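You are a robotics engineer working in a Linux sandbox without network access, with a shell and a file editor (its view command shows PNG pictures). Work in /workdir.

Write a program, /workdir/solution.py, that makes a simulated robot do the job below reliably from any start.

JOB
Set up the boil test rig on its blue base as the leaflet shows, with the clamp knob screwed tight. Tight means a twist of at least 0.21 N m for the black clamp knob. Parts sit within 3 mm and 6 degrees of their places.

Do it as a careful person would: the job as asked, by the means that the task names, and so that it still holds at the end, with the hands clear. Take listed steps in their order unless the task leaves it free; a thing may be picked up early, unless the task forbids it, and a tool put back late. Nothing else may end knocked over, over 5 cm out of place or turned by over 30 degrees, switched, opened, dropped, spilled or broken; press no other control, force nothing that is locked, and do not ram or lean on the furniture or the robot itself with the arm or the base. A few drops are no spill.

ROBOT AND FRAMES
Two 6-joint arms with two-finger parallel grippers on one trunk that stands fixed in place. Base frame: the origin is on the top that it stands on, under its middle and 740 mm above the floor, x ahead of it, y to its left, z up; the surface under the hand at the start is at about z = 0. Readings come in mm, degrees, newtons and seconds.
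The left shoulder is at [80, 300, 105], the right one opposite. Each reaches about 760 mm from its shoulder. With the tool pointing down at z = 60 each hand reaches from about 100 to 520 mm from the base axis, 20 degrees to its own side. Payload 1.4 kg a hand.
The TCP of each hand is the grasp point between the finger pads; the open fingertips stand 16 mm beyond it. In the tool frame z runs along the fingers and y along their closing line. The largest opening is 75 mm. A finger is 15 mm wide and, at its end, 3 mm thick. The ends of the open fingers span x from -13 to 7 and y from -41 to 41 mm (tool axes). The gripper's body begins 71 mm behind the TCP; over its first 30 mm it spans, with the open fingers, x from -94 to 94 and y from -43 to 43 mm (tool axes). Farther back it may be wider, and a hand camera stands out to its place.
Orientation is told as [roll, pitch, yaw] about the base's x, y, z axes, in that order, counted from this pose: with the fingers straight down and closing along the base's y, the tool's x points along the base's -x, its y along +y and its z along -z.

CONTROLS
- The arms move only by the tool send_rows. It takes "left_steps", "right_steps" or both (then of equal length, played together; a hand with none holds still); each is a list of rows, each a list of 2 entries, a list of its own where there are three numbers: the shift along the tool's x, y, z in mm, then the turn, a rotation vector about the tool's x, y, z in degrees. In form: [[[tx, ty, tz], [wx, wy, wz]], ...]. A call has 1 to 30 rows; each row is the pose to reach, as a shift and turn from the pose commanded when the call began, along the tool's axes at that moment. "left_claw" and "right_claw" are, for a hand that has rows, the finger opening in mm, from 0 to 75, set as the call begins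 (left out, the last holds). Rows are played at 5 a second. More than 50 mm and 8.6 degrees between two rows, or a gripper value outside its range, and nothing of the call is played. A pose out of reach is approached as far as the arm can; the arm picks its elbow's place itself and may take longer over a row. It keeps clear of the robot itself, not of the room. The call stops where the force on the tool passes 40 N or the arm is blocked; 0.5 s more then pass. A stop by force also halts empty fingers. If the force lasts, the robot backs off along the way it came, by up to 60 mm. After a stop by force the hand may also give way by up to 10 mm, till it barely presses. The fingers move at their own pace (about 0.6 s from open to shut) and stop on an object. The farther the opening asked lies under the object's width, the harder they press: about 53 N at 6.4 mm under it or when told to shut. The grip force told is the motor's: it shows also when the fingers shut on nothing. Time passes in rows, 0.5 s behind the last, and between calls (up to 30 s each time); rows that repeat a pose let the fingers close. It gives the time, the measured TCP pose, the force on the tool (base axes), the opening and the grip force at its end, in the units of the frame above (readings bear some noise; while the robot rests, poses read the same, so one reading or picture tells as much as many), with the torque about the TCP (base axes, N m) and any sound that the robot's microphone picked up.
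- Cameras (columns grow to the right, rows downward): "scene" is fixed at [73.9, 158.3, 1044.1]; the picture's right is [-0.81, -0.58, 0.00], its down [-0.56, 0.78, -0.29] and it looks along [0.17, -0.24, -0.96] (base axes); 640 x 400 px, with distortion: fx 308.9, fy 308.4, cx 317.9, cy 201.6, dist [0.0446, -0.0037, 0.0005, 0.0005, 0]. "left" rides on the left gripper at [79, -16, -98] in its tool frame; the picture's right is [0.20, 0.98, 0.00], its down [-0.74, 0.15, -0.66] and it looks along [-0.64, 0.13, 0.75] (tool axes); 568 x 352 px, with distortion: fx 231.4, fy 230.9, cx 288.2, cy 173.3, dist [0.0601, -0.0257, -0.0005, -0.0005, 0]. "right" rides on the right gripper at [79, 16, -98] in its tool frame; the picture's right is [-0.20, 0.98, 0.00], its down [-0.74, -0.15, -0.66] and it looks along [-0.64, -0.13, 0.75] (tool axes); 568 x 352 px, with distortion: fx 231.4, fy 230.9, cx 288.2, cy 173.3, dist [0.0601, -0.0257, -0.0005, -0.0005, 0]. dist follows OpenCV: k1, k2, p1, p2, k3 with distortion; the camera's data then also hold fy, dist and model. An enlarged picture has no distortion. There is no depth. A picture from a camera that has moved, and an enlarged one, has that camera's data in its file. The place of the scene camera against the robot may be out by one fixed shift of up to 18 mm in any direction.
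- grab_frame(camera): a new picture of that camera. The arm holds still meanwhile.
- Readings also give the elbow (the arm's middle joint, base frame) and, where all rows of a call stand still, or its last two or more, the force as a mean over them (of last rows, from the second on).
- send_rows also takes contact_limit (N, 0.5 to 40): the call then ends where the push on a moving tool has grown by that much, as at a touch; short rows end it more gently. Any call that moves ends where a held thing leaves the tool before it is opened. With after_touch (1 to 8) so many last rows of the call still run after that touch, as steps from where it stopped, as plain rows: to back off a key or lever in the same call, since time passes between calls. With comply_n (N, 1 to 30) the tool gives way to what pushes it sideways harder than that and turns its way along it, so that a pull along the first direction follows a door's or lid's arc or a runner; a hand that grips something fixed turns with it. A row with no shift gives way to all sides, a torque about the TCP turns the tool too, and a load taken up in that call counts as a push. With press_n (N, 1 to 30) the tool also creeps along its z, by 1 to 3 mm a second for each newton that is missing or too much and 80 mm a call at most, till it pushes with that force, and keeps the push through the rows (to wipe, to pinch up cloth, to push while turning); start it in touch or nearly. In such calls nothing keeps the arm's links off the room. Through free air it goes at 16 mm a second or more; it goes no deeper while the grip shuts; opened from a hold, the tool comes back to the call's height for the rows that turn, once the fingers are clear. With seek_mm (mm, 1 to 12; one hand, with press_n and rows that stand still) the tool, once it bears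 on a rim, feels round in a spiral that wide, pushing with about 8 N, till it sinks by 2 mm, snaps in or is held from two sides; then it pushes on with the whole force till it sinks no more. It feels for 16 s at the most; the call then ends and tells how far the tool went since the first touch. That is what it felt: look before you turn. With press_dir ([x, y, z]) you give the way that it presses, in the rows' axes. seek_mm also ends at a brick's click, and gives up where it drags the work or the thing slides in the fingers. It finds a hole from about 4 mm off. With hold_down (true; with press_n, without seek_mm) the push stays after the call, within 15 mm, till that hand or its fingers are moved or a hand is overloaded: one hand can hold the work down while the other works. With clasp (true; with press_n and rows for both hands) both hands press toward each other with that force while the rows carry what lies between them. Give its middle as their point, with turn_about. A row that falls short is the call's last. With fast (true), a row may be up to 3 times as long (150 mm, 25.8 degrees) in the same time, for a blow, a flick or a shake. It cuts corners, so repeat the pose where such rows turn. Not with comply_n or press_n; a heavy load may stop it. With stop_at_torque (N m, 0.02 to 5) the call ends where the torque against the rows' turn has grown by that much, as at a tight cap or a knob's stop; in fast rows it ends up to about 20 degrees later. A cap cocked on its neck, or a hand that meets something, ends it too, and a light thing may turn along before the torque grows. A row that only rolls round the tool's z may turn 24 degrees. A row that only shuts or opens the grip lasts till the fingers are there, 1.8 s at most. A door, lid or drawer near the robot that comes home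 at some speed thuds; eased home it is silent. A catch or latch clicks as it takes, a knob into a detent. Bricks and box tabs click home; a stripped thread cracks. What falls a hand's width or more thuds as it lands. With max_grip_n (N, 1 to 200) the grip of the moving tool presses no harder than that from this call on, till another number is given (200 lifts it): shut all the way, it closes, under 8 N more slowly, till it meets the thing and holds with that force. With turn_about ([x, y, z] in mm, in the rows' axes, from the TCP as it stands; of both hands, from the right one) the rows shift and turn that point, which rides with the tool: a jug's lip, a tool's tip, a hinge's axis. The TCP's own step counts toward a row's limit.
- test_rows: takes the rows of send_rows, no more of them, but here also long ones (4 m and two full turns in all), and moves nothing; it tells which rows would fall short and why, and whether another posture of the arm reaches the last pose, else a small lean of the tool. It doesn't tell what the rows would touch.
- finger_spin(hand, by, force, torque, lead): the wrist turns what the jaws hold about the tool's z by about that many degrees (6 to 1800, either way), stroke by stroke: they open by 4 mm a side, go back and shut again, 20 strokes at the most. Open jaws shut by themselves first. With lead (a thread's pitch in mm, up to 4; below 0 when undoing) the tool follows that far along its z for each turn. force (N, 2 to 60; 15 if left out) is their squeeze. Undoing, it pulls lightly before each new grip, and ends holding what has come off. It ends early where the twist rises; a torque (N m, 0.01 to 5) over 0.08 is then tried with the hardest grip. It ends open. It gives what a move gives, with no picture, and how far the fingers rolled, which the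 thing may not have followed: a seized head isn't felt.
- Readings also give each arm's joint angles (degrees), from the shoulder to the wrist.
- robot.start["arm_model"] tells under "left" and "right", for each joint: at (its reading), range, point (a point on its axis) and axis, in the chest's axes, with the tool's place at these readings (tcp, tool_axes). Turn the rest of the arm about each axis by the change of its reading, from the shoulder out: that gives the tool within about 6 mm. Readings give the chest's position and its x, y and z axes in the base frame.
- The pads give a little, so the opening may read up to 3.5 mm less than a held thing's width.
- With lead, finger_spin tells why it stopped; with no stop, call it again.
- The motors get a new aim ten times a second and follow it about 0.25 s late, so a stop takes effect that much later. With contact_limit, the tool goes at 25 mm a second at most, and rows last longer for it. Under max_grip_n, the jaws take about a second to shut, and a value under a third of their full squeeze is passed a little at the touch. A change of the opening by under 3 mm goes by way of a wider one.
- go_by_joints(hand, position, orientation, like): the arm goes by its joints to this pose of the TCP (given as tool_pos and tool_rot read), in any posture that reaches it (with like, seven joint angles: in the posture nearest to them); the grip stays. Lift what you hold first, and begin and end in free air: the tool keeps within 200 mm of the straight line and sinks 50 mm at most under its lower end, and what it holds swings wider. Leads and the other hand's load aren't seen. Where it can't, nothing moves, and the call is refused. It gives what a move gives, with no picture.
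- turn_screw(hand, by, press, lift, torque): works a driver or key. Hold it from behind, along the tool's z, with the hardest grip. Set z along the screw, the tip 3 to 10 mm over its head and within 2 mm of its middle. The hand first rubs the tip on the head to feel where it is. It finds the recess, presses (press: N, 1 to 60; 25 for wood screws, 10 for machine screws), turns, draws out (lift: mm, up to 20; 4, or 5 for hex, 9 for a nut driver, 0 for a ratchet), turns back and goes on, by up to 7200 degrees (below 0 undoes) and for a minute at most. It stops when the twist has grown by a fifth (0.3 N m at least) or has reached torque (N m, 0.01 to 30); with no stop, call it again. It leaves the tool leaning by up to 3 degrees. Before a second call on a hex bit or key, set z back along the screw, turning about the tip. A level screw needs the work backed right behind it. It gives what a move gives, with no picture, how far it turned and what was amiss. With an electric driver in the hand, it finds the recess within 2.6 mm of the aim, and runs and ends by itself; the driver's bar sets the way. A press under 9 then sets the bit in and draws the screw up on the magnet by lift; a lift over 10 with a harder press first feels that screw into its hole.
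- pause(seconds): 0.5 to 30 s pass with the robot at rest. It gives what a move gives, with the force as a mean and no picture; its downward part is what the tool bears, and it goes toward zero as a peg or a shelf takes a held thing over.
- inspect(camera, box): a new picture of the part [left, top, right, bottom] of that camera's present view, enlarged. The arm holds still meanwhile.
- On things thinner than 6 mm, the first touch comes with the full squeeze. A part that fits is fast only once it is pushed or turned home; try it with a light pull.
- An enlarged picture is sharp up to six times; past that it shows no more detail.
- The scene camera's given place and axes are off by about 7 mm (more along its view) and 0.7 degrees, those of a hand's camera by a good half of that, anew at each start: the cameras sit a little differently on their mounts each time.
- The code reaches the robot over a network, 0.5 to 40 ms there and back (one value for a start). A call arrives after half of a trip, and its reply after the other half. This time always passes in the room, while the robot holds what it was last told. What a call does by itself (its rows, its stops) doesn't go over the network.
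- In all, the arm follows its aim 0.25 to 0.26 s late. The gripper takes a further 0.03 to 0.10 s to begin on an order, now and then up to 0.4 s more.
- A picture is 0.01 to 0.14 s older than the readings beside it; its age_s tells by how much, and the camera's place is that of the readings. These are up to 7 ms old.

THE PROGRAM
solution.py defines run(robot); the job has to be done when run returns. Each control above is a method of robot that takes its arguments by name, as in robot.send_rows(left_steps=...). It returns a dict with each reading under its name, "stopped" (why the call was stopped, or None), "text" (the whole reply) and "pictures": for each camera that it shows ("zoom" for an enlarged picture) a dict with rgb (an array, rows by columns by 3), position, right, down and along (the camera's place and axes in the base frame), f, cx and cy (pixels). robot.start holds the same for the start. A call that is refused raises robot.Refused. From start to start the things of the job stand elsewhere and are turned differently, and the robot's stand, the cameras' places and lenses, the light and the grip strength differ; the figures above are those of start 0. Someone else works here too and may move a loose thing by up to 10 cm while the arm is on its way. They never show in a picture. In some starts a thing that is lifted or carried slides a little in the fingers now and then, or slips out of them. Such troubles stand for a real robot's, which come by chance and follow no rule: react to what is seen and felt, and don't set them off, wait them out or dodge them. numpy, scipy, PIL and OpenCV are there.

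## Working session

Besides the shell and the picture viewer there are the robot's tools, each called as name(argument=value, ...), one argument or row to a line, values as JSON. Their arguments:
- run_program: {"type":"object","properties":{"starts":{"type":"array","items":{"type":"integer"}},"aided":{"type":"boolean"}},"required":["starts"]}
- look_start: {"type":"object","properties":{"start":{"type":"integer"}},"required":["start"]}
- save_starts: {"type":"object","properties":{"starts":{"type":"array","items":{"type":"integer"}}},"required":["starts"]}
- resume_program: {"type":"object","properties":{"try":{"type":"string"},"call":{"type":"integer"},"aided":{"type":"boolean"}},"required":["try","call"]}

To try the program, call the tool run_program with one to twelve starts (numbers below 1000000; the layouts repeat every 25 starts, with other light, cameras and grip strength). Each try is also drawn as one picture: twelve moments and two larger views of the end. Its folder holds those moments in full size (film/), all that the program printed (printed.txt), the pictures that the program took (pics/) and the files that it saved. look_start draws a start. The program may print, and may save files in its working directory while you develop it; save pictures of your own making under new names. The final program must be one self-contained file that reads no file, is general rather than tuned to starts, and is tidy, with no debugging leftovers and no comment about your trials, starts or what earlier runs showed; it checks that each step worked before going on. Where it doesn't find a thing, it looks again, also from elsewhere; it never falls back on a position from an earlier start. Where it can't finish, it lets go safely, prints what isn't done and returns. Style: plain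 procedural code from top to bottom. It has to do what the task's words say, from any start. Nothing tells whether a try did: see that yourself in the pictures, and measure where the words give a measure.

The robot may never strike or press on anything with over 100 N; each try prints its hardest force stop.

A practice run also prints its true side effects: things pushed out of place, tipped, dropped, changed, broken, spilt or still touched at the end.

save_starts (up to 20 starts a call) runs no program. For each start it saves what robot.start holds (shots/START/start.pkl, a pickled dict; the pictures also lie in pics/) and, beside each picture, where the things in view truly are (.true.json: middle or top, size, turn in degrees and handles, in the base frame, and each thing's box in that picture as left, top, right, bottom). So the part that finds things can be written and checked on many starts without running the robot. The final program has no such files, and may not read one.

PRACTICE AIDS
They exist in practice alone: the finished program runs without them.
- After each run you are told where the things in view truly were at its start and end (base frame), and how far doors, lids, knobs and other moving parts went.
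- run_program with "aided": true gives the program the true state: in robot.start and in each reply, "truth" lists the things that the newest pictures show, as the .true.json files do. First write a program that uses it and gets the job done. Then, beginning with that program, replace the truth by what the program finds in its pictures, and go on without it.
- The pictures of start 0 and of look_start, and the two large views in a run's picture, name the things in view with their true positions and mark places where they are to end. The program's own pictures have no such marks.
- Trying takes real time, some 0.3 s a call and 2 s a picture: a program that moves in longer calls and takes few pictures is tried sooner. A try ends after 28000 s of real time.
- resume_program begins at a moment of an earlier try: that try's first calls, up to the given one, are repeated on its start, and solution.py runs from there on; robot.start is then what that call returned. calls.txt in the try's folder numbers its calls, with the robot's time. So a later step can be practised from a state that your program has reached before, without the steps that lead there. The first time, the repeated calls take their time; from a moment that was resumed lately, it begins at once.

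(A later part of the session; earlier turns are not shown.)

resume_program(
  try="024_start5",
  call=608,
)

```text
start 5: the program ran to its end; ended at 1212 s after 454 calls; force stops 0; side effects: rig screen0 is still touched; picture: runs/027_start5/film.png
truly, at the start (base frame, mm): round heat tile middle [350.0, 331.0, 16.0], turned 80.0 degrees; brass test burner middle [145.0, 291.0, 11.0], turned 88.0 degrees; white wick roll middle [294.0, 216.0, 24.0], turned -25.0 degrees; copper simmer ring middle [436.0, 90.0, 15.0], turned -110.0 degrees; black spacer middle [195.0, -199.0, 39.0], turned 1.0 degrees; black spacer middle [294.0, -132.0, 39.0], turned -131.0 degrees; red pot ring middle [110.0, 118.0, 10.0], turned -62.0 degrees; small test pot middle [265.0, 490.0, 25.0], turned 175.0 degrees; cork lid middle [510.0, 370.0, 14.0], turned -56.0 degrees; orange probe bung middle [73.0, -153.0, 9.0], turned 37.0 degrees; green probe arm middle [126.0, -45.0, 10.0], turned -42.0 degrees; dial thermometer middle [300.0, -318.0, 21.0], turned -21.0 degrees; draft screen middle [425.0, 255.0, 54.0], turned -90.0 degrees; draft screen middle [425.0, 380.0, 54.0], turned -90.0 degrees; black clamp knob middle [419.0, -311.0, 11.0], turned 154.0 degrees; boil test rig board middle [344.0, 80.0, 25.0], turned -90.0 degrees
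truly, at the end (base frame, mm): round heat tile middle [310.0, 101.0, 30.0], turned 80.0 degrees; brass test burner middle [310.0, 100.0, 42.0], turned -96.0 degrees; white wick roll middle [311.0, 101.0, 49.0], turned -43.0 degrees; copper simmer ring middle [310.0, 100.0, 50.0], turned -111.0 degrees; black spacer middle [309.0, 11.0, 131.0], turned 0.0 degrees; black spacer middle [309.0, 11.0, 53.0], turned 180.0 degrees; red pot ring middle [310.0, 67.0, 92.0], turned -90.0 degrees; small test pot middle [310.0, 102.0, 111.0], turned 0.0 degrees; cork lid middle [310.0, 103.0, 138.0], turned -132.0 degrees; orange probe bung middle [309.0, 102.0, 147.0], turned 97.0 degrees; green probe arm middle [309.0, 54.0, 171.0], turned -90.0 degrees; dial thermometer middle [310.0, 101.0, 141.0], turned 139.0 degrees; draft screen middle [312.0, 170.0, 101.0], turned -180.0 degrees; draft screen middle [369.0, 100.0, 68.0], turned 90.0 degrees; black clamp knob middle [309.0, 11.0, 192.0], turned 95.0 degrees; blue rig base middle [314.0, 79.0, 102.0], turned -90.0 degrees
665 s knob right cost 0.7 direct True
   left -2.1/0 pressed 0.0 seen 0.67 1.00 off [ 0.04  0.37 -2.15] [ 0.5 -0.7]
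694 s strokes of 105 right cost 4.5
   tight after 21 strokes, left -2.3 [0.11 0.2  0.2  0.25 0.36 0.28 0.26]
1053 s thermometer right cost 1.7 direct True
   left -2.7/0 pressed 0.0 seen 0.69 0.59 off [-2.24 -2.32 -6.65] [ 1.3 -0.9]
1098 s draft screen left cost 2.7 direct True
   left -1.3/0 pressed 6.6 seen 0.87 0.80 off [-0.18 -0.35  0.29] [ 0.2 -0.7 -0.2]
1139 s draft screen right cost 2.3 direct True
  ! the draft screen stopped 11 mm short of its seat
  ! the draft screen stopped 15 mm short of its seat
  ! the draft screen stopped 6 mm short of its seat
  ! the draft screen stopped 5 mm short of its seat
  ! the draft screen stopped 5 mm short of its seat
GAVE UP the draft screen could not be put in place
```

```bash
cd /workdir && ls && wc -l src/*.py exp/*.py
```

```text
exp
mk.sh
pics
runs
shots
solution.py
src
start0
w
   191 src/a_kin.py
    96 src/b_mesh.py
   172 src/c_fit.py
   135 src/d_parts.py
   167 src/e_space.py
   147 src/f_motion.py
   266 src/g_view.py
   196 src/h_survey.py
   152 src/i_plan.py
   389 src/j_hand.py
    57 exp/common.py
    31 exp/e1.py
     6 exp/e10.py
    23 exp/e11.py
     9 exp/e12.py
    17 exp/e13.py
    11 exp/e14.py
     8 exp/e15.py
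    17 exp/e16.py
    54 exp/e2.py
    11 exp/e3.py
    21 exp/e4.py
    22 exp/e5.py
    22 exp/e6.py
    17 exp/e7.py
    10 exp/e8.py
    17 exp/e9.py
    47 exp/log.py
     5 exp/wrap.py
  2316 total
```

```bash
cd /workdir && cat src/j_hand.py
```

```text
# ---------------------------------------------------------------- watching closely
# A track is what is known of one shape's pose: the pose and the information on it, kept up from picture to picture.

def new_track(shape, T, point, mm, degrees):
    """A track that is loose by so much along and about the axes of T's frame, at this point of that frame."""
    R, lever = T[:3, :3], point - apply(T, shape["middle"])
    rows = np.block([[R, np.radians(np.cross(R.T, lever)).T], [0 * R, R]])
    return Record(shape=shape, pose=T, known=rows.T @ held_by(mm, degrees) @ rows, share=0.0, in_view=0.0)


def refit(track, sights, mm, count=400, tries=1):
    """Bring the track up to these sights, seeking its edges within about so many millimetres, from so many first guesses."""
    pic, C, _ = sights[0]
    middle = track.shape["middle"]
    per_mm = pic["f"] / norm(apply(track.pose, middle) - C[:3, 3])
    reach = np.geomspace(max(mm * per_mm, 3), max(0.5 * per_mm, 2), 4)

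    def merit(fit):
        gone = nudge_of(inverse(track.pose) @ fit.pose, middle)
        return fit.share - 0.004 * gone @ track.known @ gone

    starts = SCATTER[:tries] @ np.linalg.cholesky(np.linalg.inv(track.known)).T
    fit = max((fit_pose(track.shape, track.pose, sights, track.known, reach, count, start) for start in starts), key=merit)
    track.share, track.in_view = fit.share, fit.in_view
    if fit.share > SEEN:
        track.pose = fit.pose
        track.known = np.linalg.inv(np.linalg.inv(track.known + fit.told) + np.linalg.inv(held_by(0.4, 0.25)))
    return fit.share > SEEN


SEEN = 0.42
SCATTER = np.vstack([np.zeros(6), np.kron(np.random.default_rng(0).normal(size=(30, 6)), [[1.2], [-1.2]])])


def box_around(kind, T, margin):
    skin = apply(T, kind.skin)
    return corners_around((skin.min(0) + skin.max(0)) / 2, np.ptp(skin, axis=0) / 2 + margin)


def held_sight(job, arm, pic):
    """A picture's sight of what the hand holds, in the tool's frame."""
    back = inverse(tool_pose(job, arm))
    return pic, back @ pic["pose"], [(shape, back @ T) for shape, T in sight_of(job, pic, arm.load)[2]]


def rig_track(job, arm):
    """A track of the base with all that is seated on it, as loose as the arm's readings are."""
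    back = inverse(job.base.pose)
    solids = [placed(back @ t.pose, solid) for t in job.things if t.seated and t.kind is not LEAFLET for solid in t.kind.solids]
    return new_track(mesh(*solids), job.base.pose, tool_pose(job, arm)[:3, 3], 2.0, (0.35, 0.35, 0.6))


def watch_rig(job, arm, rig, pics):
    seated = [thing for thing in job.things if thing.seated]
    if arm.load:
        arm.load.pose = tool_pose(job, arm) @ arm.hold
    refit(rig, [sight_of(job, pic, *seated) for pic in pics], 3.5, 1500)


# ---------------------------------------------------------------- taking and setting down

def pinch_height(job, arm):
    return apply(tool_pose(job, arm), PINCH)[2]


def lead_of(job, arm):
    """How far the aim lies below the hand; it grows as the hand presses down."""
    return np.diff(apply(chain(arm.foot, np.array([arm.aim, read_joints(job, arm)]))[-1], PINCH)[:, 2])[0]


def set_claw(job, arm, opening):
    play(job, arm, np.array([arm.aim] * 2), opening)


def lift(job, arm, T):
    if not glide(job, arm, T, 14.0):
        glide(job, arm, T, 14.0)


def check_hold(job, arm):
    """Raise trouble if what the hand held has left it."""
    if arm.load and opening_of(job, arm) < arm.held_width - 3:
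        thing, arm.load = arm.load, None
        job.things.remove(thing)
        job.last_place = apply(tool_pose(job, arm), PINCH)
        raise Trouble(f"the {thing.kind.name} slipped out of the fingers")


def take(job, thing, plan):
    """Come down on the thing, following it in the pictures, and lift it."""
    arm, kind, up = plan.arm, thing.kind, upward(plan.tool)
    tool_on_part, planned = inverse(thing.pose) @ plan.tool, plan.tool
    go_home(job, other_arm(job, arm))
    travel(job, arm, solve_joints(arm.foot, shifted(planned, BENCH_RISES[0] * up)), plan.width + TAKE_GAP)
    tilt = 1.0 if abs(wrap(angle_between(thing.pose[:3, 2], Z), 90)) < 3 and len(leanings(job, thing.pose[:3, 3], kind.radius)) == 1 else 5.0
    track = new_track(kind.shape, thing.pose, apply(thing.pose, kind.middle), (4, 4, 2), (tilt, tilt, 6))
    try:
        for rise in (28, 17, 11):
            pic = look(job, arm, box_around(kind, thing.pose, 12))
            seen = refit(track, [sight_of(job, pic, thing)], 3, tries=17 if rise > 20 else 3)
            keep('take', n=pic['n'], kind=kind.name, rise=rise, before=thing.pose, pose=track.pose, share=track.share, in_view=track.in_view)
            if not seen and track.in_view > 0.3:
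                job.things.remove(thing)
                raise Trouble(f"the {kind.name} is not where it was")
            thing.pose = track.pose
            if max(np.divide(gap(thing.pose @ tool_on_part, planned), (10, 10))) > 1:
                raise Trouble(f"the {kind.name} lies otherwise than planned")
            glide(job, arm, shifted(thing.pose @ tool_on_part, rise * up), 10.0)
        for rise in (7.5, 4.5, 2, 0):
            glide(job, arm, shifted(thing.pose @ tool_on_part, rise * up))
        if max(np.divide(gap(tool_pose(job, arm), thing.pose @ tool_on_part), (4, 3))) > 1:
            raise Trouble(f"the fingers could not get round the {kind.name}")
        set_claw(job, arm, 0)
        keep('grip', kind=kind.name, width=plan.width, opening=opening_of(job, arm), off=nudge_of(inverse(thing.pose @ tool_on_part) @ tool_pose(job, arm), PINCH), state=state(job))
        if not -4.5 < opening_of(job, arm) - plan.width < 2.5:
            set_claw(job, arm, plan.width + TAKE_GAP)
            raise Trouble(f"the fingers missed the {kind.name}")
        arm.load, arm.hold, arm.held_width, thing.held = thing, inverse(tool_pose(job, arm)) @ thing.pose, opening_of(job, arm), True
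        arm.hold[1, 3] -= (arm.hold @ np.append(apply(tool_on_part, PINCH), 1))[1]
        arm.grip_width = plan.width
    finally:
        lift(job, arm, shifted(planned, BENCH_RISES[0] * up))
    check_hold(job, arm)


def watch_hold(job, arm, track, pic):
    seen = refit(track, [held_sight(job, arm, pic)], 3, tries=9)
    keep('hold', n=pic['n'], kind=arm.load.kind.name, before=arm.hold, pose=track.pose, share=track.share, in_view=track.in_view)
    arm.hold = track.pose
    return seen


def hold_track(arm):
    return new_track(arm.load.kind.shape, arm.hold, PINCH, (1.5, 0.5, 1.5), (1.5, 4, 2))


def lower(job, arm, T, rises, steer_down_to, push=5.0):
    """Step down through the rises over the tool pose T till something holds the hand up; tells the rise left and the push."""
    start, goal = lead_of(job, arm), apply(T, PINCH)[2]
    for rise in rises:
        height = pinch_height(job, arm)
        done = glide(job, arm, shifted(T, rise * Z) if rise >= steer_down_to else shifted(tool_pose(job, arm), (goal + rise - height) * Z), 6.0)
        keep('lower', rise=rise, off=apply(tool_pose(job, arm), PINCH) - apply(T, PINCH), rot=rotvec_of(tool_pose(job, arm)[:3, :3] @ T[:3, :3].T), lead=lead_of(job, arm) - start, force=job.reading[arm.hand + "_wrist_force"], stopped=job.reading["stopped"])
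        check_hold(job, arm)
        start += np.clip(lead_of(job, arm) - start, 0, 0.1 * abs(height - pinch_height(job, arm)))
        if not done or lead_of(job, arm) - start > push:
            break
    return pinch_height(job, arm) - goal, max(lead_of(job, arm) - start, 0)


def let_go(job, arm, pressed):
    """Take the push off, and open the fingers just enough."""
    if pressed > 2:
        glide(job, arm, shifted(tool_pose(job, arm), (pressed - 2) * Z))
    thing = arm.load
    thing.pose, thing.held, arm.load = tool_pose(job, arm) @ arm.hold, False, None
    set_claw(job, arm, arm.grip_width + RELEASE_GAP)
    return thing


def set_down(job, arm, tool):
    """Put what the hand holds on the bench, with the tool at about that pose."""
    hover = shifted(tool, BENCH_RISES[0] * Z)
    travel(job, arm, solve_joints(arm.foot, hover))
    try:
        _, pressed = lower(job, arm, tool, (20, 9, 5, 2, -1, -3, -5), -9, 3.0)
        let_go(job, arm, pressed)
        set_claw(job, arm, arm.grip_width + TAKE_GAP)
    finally:
        lift(job, arm, hover)


def refit_seated(job, thing, rig, pics, mm=0.8, degrees=(1.5, 1.5, 2.0)):
    """See how a thing sits on the rig, whose own place these pictures have shown; gives its track."""
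    shift = rig.pose @ inverse(job.base.pose)
    track = new_track(thing.kind.shape, thing.pose, thing.pose[:3, 3], mm, degrees)
    sights = [(pic, inverse(shift) @ C, blockers) for pic, C, blockers in (sight_of(job, pic, thing) for pic in pics)]
    if refit(track, sights, 2.5, tries=5) and track.in_view > 0.15:
        thing.pose = track.pose
    keep('seated', n=pics[0]['n'], kind=thing.kind.name, pose=shift @ track.pose, share=track.share, in_view=track.in_view, rel=inverse(job.base.pose) @ thing.pose)
    return track


def seat(job, arm, step, tool, drop):
    """Bring what the hand holds over its seat, line it up by the pictures, and put it in; the tool ends at about that pose."""
    thing, kind = arm.load, arm.load.kind
    alike = min(kind.same, key=lambda S: gap(seat_of(job, step) @ S, tool @ arm.hold)[1])
    hover = shifted(tool, (step.entry + 26) * Z)
    travel(job, arm, solve_joints(arm.foot, hover))
    check_hold(job, arm)
    rig, hold = rig_track(job, arm), hold_track(arm)

    def goal():
        return rig.pose @ inverse(job.base.pose) @ seat_of(job, step) @ alike

    try:
        for rise in (step.entry + 15, step.entry + 8, step.entry + 5.5):
            now = tool_pose(job, arm) @ arm.hold
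            pics = [look(job, arm, np.vstack([box_around(kind, now, 8), box_around(kind, shifted(now, -30 * Z), 14)])), look(job, arm)]
            watch_hold(job, arm, hold, pics[0])
            watch_rig(job, arm, rig, pics)
            keep('rig', n=pics[0]['n'], pose=rig.pose, share=rig.share, in_view=rig.in_view, goal=goal(), off=apply(rig.pose @ inverse(job.base.pose), now[:3, 3]) - now[:3, 3])
            if step.onto is not BASE:
                refit_seated(job, receiver(job, step), rig, pics[:1])
            glide(job, arm, shifted(goal() @ inverse(arm.hold), rise * Z), 6.0)
        rises = [rise for rise in step.entry + np.r_[3, 0.5, -2, -4.5, -8:-200:-9] if rise > drop + 1.5] + [drop] + [-1.5, -2.5, -3.5] * int(drop == 0)
        left, pressed = lower(job, arm, goal() @ inverse(arm.hold), rises, step.entry - 5)
        if left > drop + 2.5:
            raise Trouble(f"the {kind.name} stopped {left:.0f} mm short of its seat")
        let_go(job, arm, pressed)
        thing.pose = seat_of(job, step) @ alike
        lift(job, arm, shifted(tool_pose(job, arm), 22 * Z))
        pics = [look(job, arm, box_around(kind, thing.pose, 25)), look(job, arm)]
        watch_rig(job, arm, rig, pics)
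        part = refit_seated(job, thing, rig, pics[:1], 1.5, 2.5)
        print(f"   left {left:.1f}/{drop:.0f} pressed {pressed:.1f} seen {part.share:.2f} {part.in_view:.2f} off", apply(inverse(job.base.pose), thing.pose[:3, 3]) - step.place[:3, 3], np.round(rotvec_of((job.base.pose @ step.place @ alike)[:3, :3] @ thing.pose[:3, :3].T), 1)[:2 if len(kind.same) >= ROUND else 3])
        thing.seated = True
        job.mounted.append(thing)
    finally:
        lift(job, arm, hover)


def deliver(job, arm, step):
    """Take what the hand holds to its seat or, if this hold won't do for that, to a stop on the bench."""
    thing = arm.load
    watch_hold(job, arm, hold_track(arm), look(job, arm, box_around(thing.kind, tool_pose(job, arm) @ arm.hold, 10)))
    holds = Record(tools=inverse(arm.hold)[None], widths=np.array([arm.grip_width]), costs=np.zeros(1))
    ways = ways_to_seat(job, arm, thing, holds, step)
    if ways.costs[0] < np.inf and (job.direct or ways.costs[0] < REGRIP_COST):
        return seat(job, arm, step, ways.tools[0], ways.left[0])
    job.stops = job.stops or rate_stops(job, thing, {a: ways_to_seat(job, a, thing, holds_of(a, thing.kind), step).costs for a in job.arms.values()})
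    tool = best_stop(job, arm, thing, holds)[2]
    if tool is None:
        raise Trouble(f"there is no place to set the {thing.kind.name} down")
    set_down(job, arm, tool)


# ---------------------------------------------------------------- screwing the knob tight
# The arm cannot point straight down that high, so the hand swings round the stud, stroke by stroke.

KNOB_DOWN = 183.5
FIRM_TWIST = 0.3
USUAL_DRAG = 0.08


def plan_strokes(job, knob):
    """The arm, the tool's pose at the start of a stroke, the width of the knob there, and the stroke's angle."""
    best = Record(cost=np.inf)
    for arm in job.arms.values():
        holds = holds_of(arm, KNOB)
        for stroke in (120, 105, 90, 75, 60, 45):
            ways = ways_at(job, arm, knob, holds, knob.pose, np.array([25.0, 0, -8]), drop=-8, stroke=stroke)
            costs = ways.costs + holds.costs + 400 / stroke
            if costs.min() < best.cost:
                best = Record(arm=arm, tool=ways.tools[costs.argmin()], width=holds.widths[costs.argmin()], stroke=stroke, cost=costs.min())
    if best.cost == np.inf:
        raise Trouble("there is no way to turn the knob")
    return best


def twist_felt(job, arm, axis):
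    lever = (tool_pose(job, arm)[:3, 3] - axis) / 1000
    return job.reading[arm.hand + "_torque"][2] + np.cross(lever, job.reading[arm.hand + "_wrist_force"])[2]


def turn_once(job, plan, start, axis, drags, twists, leap):
    """One clockwise stroke in leaps, and in small steps once the knob resists; gives the angle and whether it is firm.

    drags keeps what was felt at each angle before, which is the arm's own friction; twists keeps what went beyond it.
    """
    arm, angle = plan.arm, 0
    while angle < plan.stroke:
        goal = min(angle + 5 if twists[-1] > 0.12 else (angle // leap + 1) * leap, plan.stroke)
        angles = [*np.linspace(angle, goal, 1 + math.ceil((goal - angle) / 6))[1:], goal]
        done, angle = follow(job, arm, [turned(start, -Z * a, axis) for a in angles]), goal
        felt, before = twist_felt(job, arm, axis), drags.setdefault(round(angle / 15), [USUAL_DRAG] * 2)
        twists.append(felt - np.median(before))
        keep('twist', angle=angle, felt=felt, net=twists[-1])
        before += [felt] if twists[-1] < 0.12 else []
        if not done or np.mean(twists[-3:]) > FIRM_TWIST:
            return angle, done
    return angle, False


def tighten(job, knob):
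    """Turn the knob down its thread till it is home and resists firmly."""
    knob.pose = pose(knob.pose[:3, 3])
    plan = plan_strokes(job, knob)
    arm, tool, spot = plan.arm, plan.tool, knob.pose[:3, 3].copy()
    print(f"{job.reading['time']:.0f} s strokes of {plan.stroke} {arm.hand} cost {plan.cost:.1f}")
    go_home(job, other_arm(job, arm))
    travel(job, arm, solve_joints(arm.foot, shifted(tool, 25 * Z)), plan.width + TAKE_GAP)
    glide(job, arm, shifted(tool, 10 * Z))
    rig, drags, twists = rig_track(job, arm), {}, [0.0] * 3
    try:
        for stroke in range(round(12 * 360 / plan.stroke)):
            pics = [look(job, arm, box_around(KNOB, knob.pose, 30))]
            refit(rig, [sight_of(job, pics[0], *job.mounted, job.base)], 2.5, 900) if stroke == 0 else None
            track = new_track(KNOB.shape, knob.pose, knob.pose[:3, 3], 1.5, 1.5)
            refit(track, [sight_of(job, pics[0], knob)], 2, tries=3)
            keep('knob', n=pics[0]['n'], kind='knob', pose=track.pose, share=track.share)
            knob.pose = pose(track.pose[:3, 3])
            axis = knob.pose[:3, 3]
            left = apply(inverse(rig.pose), axis)[2] - KNOB_DOWN
            start = shifted(tool, axis - spot)
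            glide(job, arm, start)
            set_claw(job, arm, 0)
            angle, firm = turn_once(job, plan, start, axis, drags, twists, 45 if left > 2.5 else 15)
            set_claw(job, arm, plan.width + TAKE_GAP)
            if firm and left < 2:
                print(f"   tight after {stroke} strokes, left {left:.1f}", np.round(twists[-7:], 2))
                return
            follow(job, arm, [turned(start, -Z * a, axis) for a in np.linspace(angle, 0, 1 + math.ceil(angle / 7.5))[1:]])
    finally:
        lift(job, arm, shifted(tool_pose(job, arm), 25 * Z))
    raise Trouble("the knob did not come tight")


# ---------------------------------------------------------------- the job

def inspect_at(job, place):
    """Look closely from above at what lies at this place."""
    def liking(arm, q, eyes):
        ways = eyes - place
        return np.minimum(elevation(ways), 68) / 10 - np.abs(np.linalg.norm(ways, axis=1) - 260) / 60

    points = corners_around(place, (55, 55, 0))
    nearest = min(loose(job), key=lambda thing: norm(apply(thing.pose, thing.kind.middle) - place), default=None)
    scan(job, take_view(job, best_views(job, list(job.arms.values()), points, liking, nearest, checks=12)))


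def locate(job, kind):
    """The loose things of this kind that were seen just now; looks near, then everywhere, then from other sides."""
    if kind is SCREEN and loose(job, kind):
        return loose(job, kind)
    for side in (0 * X, 0 * X, Y, -Y, X):
        for thing in loose(job, kind):
            job.last_place = apply(thing.pose, kind.middle)
            inspect_at(job, job.last_place)
            found = [t for t in loose(job, kind) if norm(t.pose[:3, 3] - job.last_place) < 140]
            if found:
                return found
        spots = bench_spots(job)
        if job.last_place is not None:
            spots, job.last_place = spots[np.linalg.norm(spots - job.last_place, axis=1) < 200], None
        survey(job, spots, lambda: loose(job, kind), side)
    raise Trouble(f"the {kind.name} was not found")


def fetch(job, step):
    plans = []
    for thing in locate(job, step.kind):
        try:
            plans.append((plan_take(job, thing, step), thing, job.stops))
        except Trouble as trouble:
            print(trouble)
    if not plans:
        raise Trouble(f"the {step.kind.name} is out of reach")
    plan, thing, job.stops = min(plans, key=lambda entry: entry[0].cost)
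    job.direct = plan.direct
    print(f"{job.reading['time']:.0f} s {step.kind.name} {plan.arm.hand} cost {plan.cost:.1f} direct {plan.direct}")
    take(job, thing, plan)


def mount(job, step):
    for _ in range(6):
        try:
            holder = [arm for arm in job.arms.values() if arm.load]
            deliver(job, holder[0], step) if holder else fetch(job, step)
        except Trouble as trouble:
            print("  !", trouble)
        if len(job.mounted) > LEAFLET_STEPS.index(step):
            return tighten(job, job.mounted[-1]) if step.kind is KNOB else None
    raise Trouble(f"the {step.kind.name} could not be put in place")


def get_ready(job):
    raise_hands(job)
    first = find_base(job)
    park_arms(job)
    for arm in (first, other_arm(job, first)):
        calibrate(job, arm)
    find_leaflet(job)
    for T in HOLDERS:
        new_thing(job, SCREEN, job.base.pose @ T)
    wanted = [step.kind for step in LEAFLET_STEPS]
    survey(job, bench_spots(job), lambda: all(len(loose(job, kind)) >= wanted.count(kind) for kind in wanted))
```

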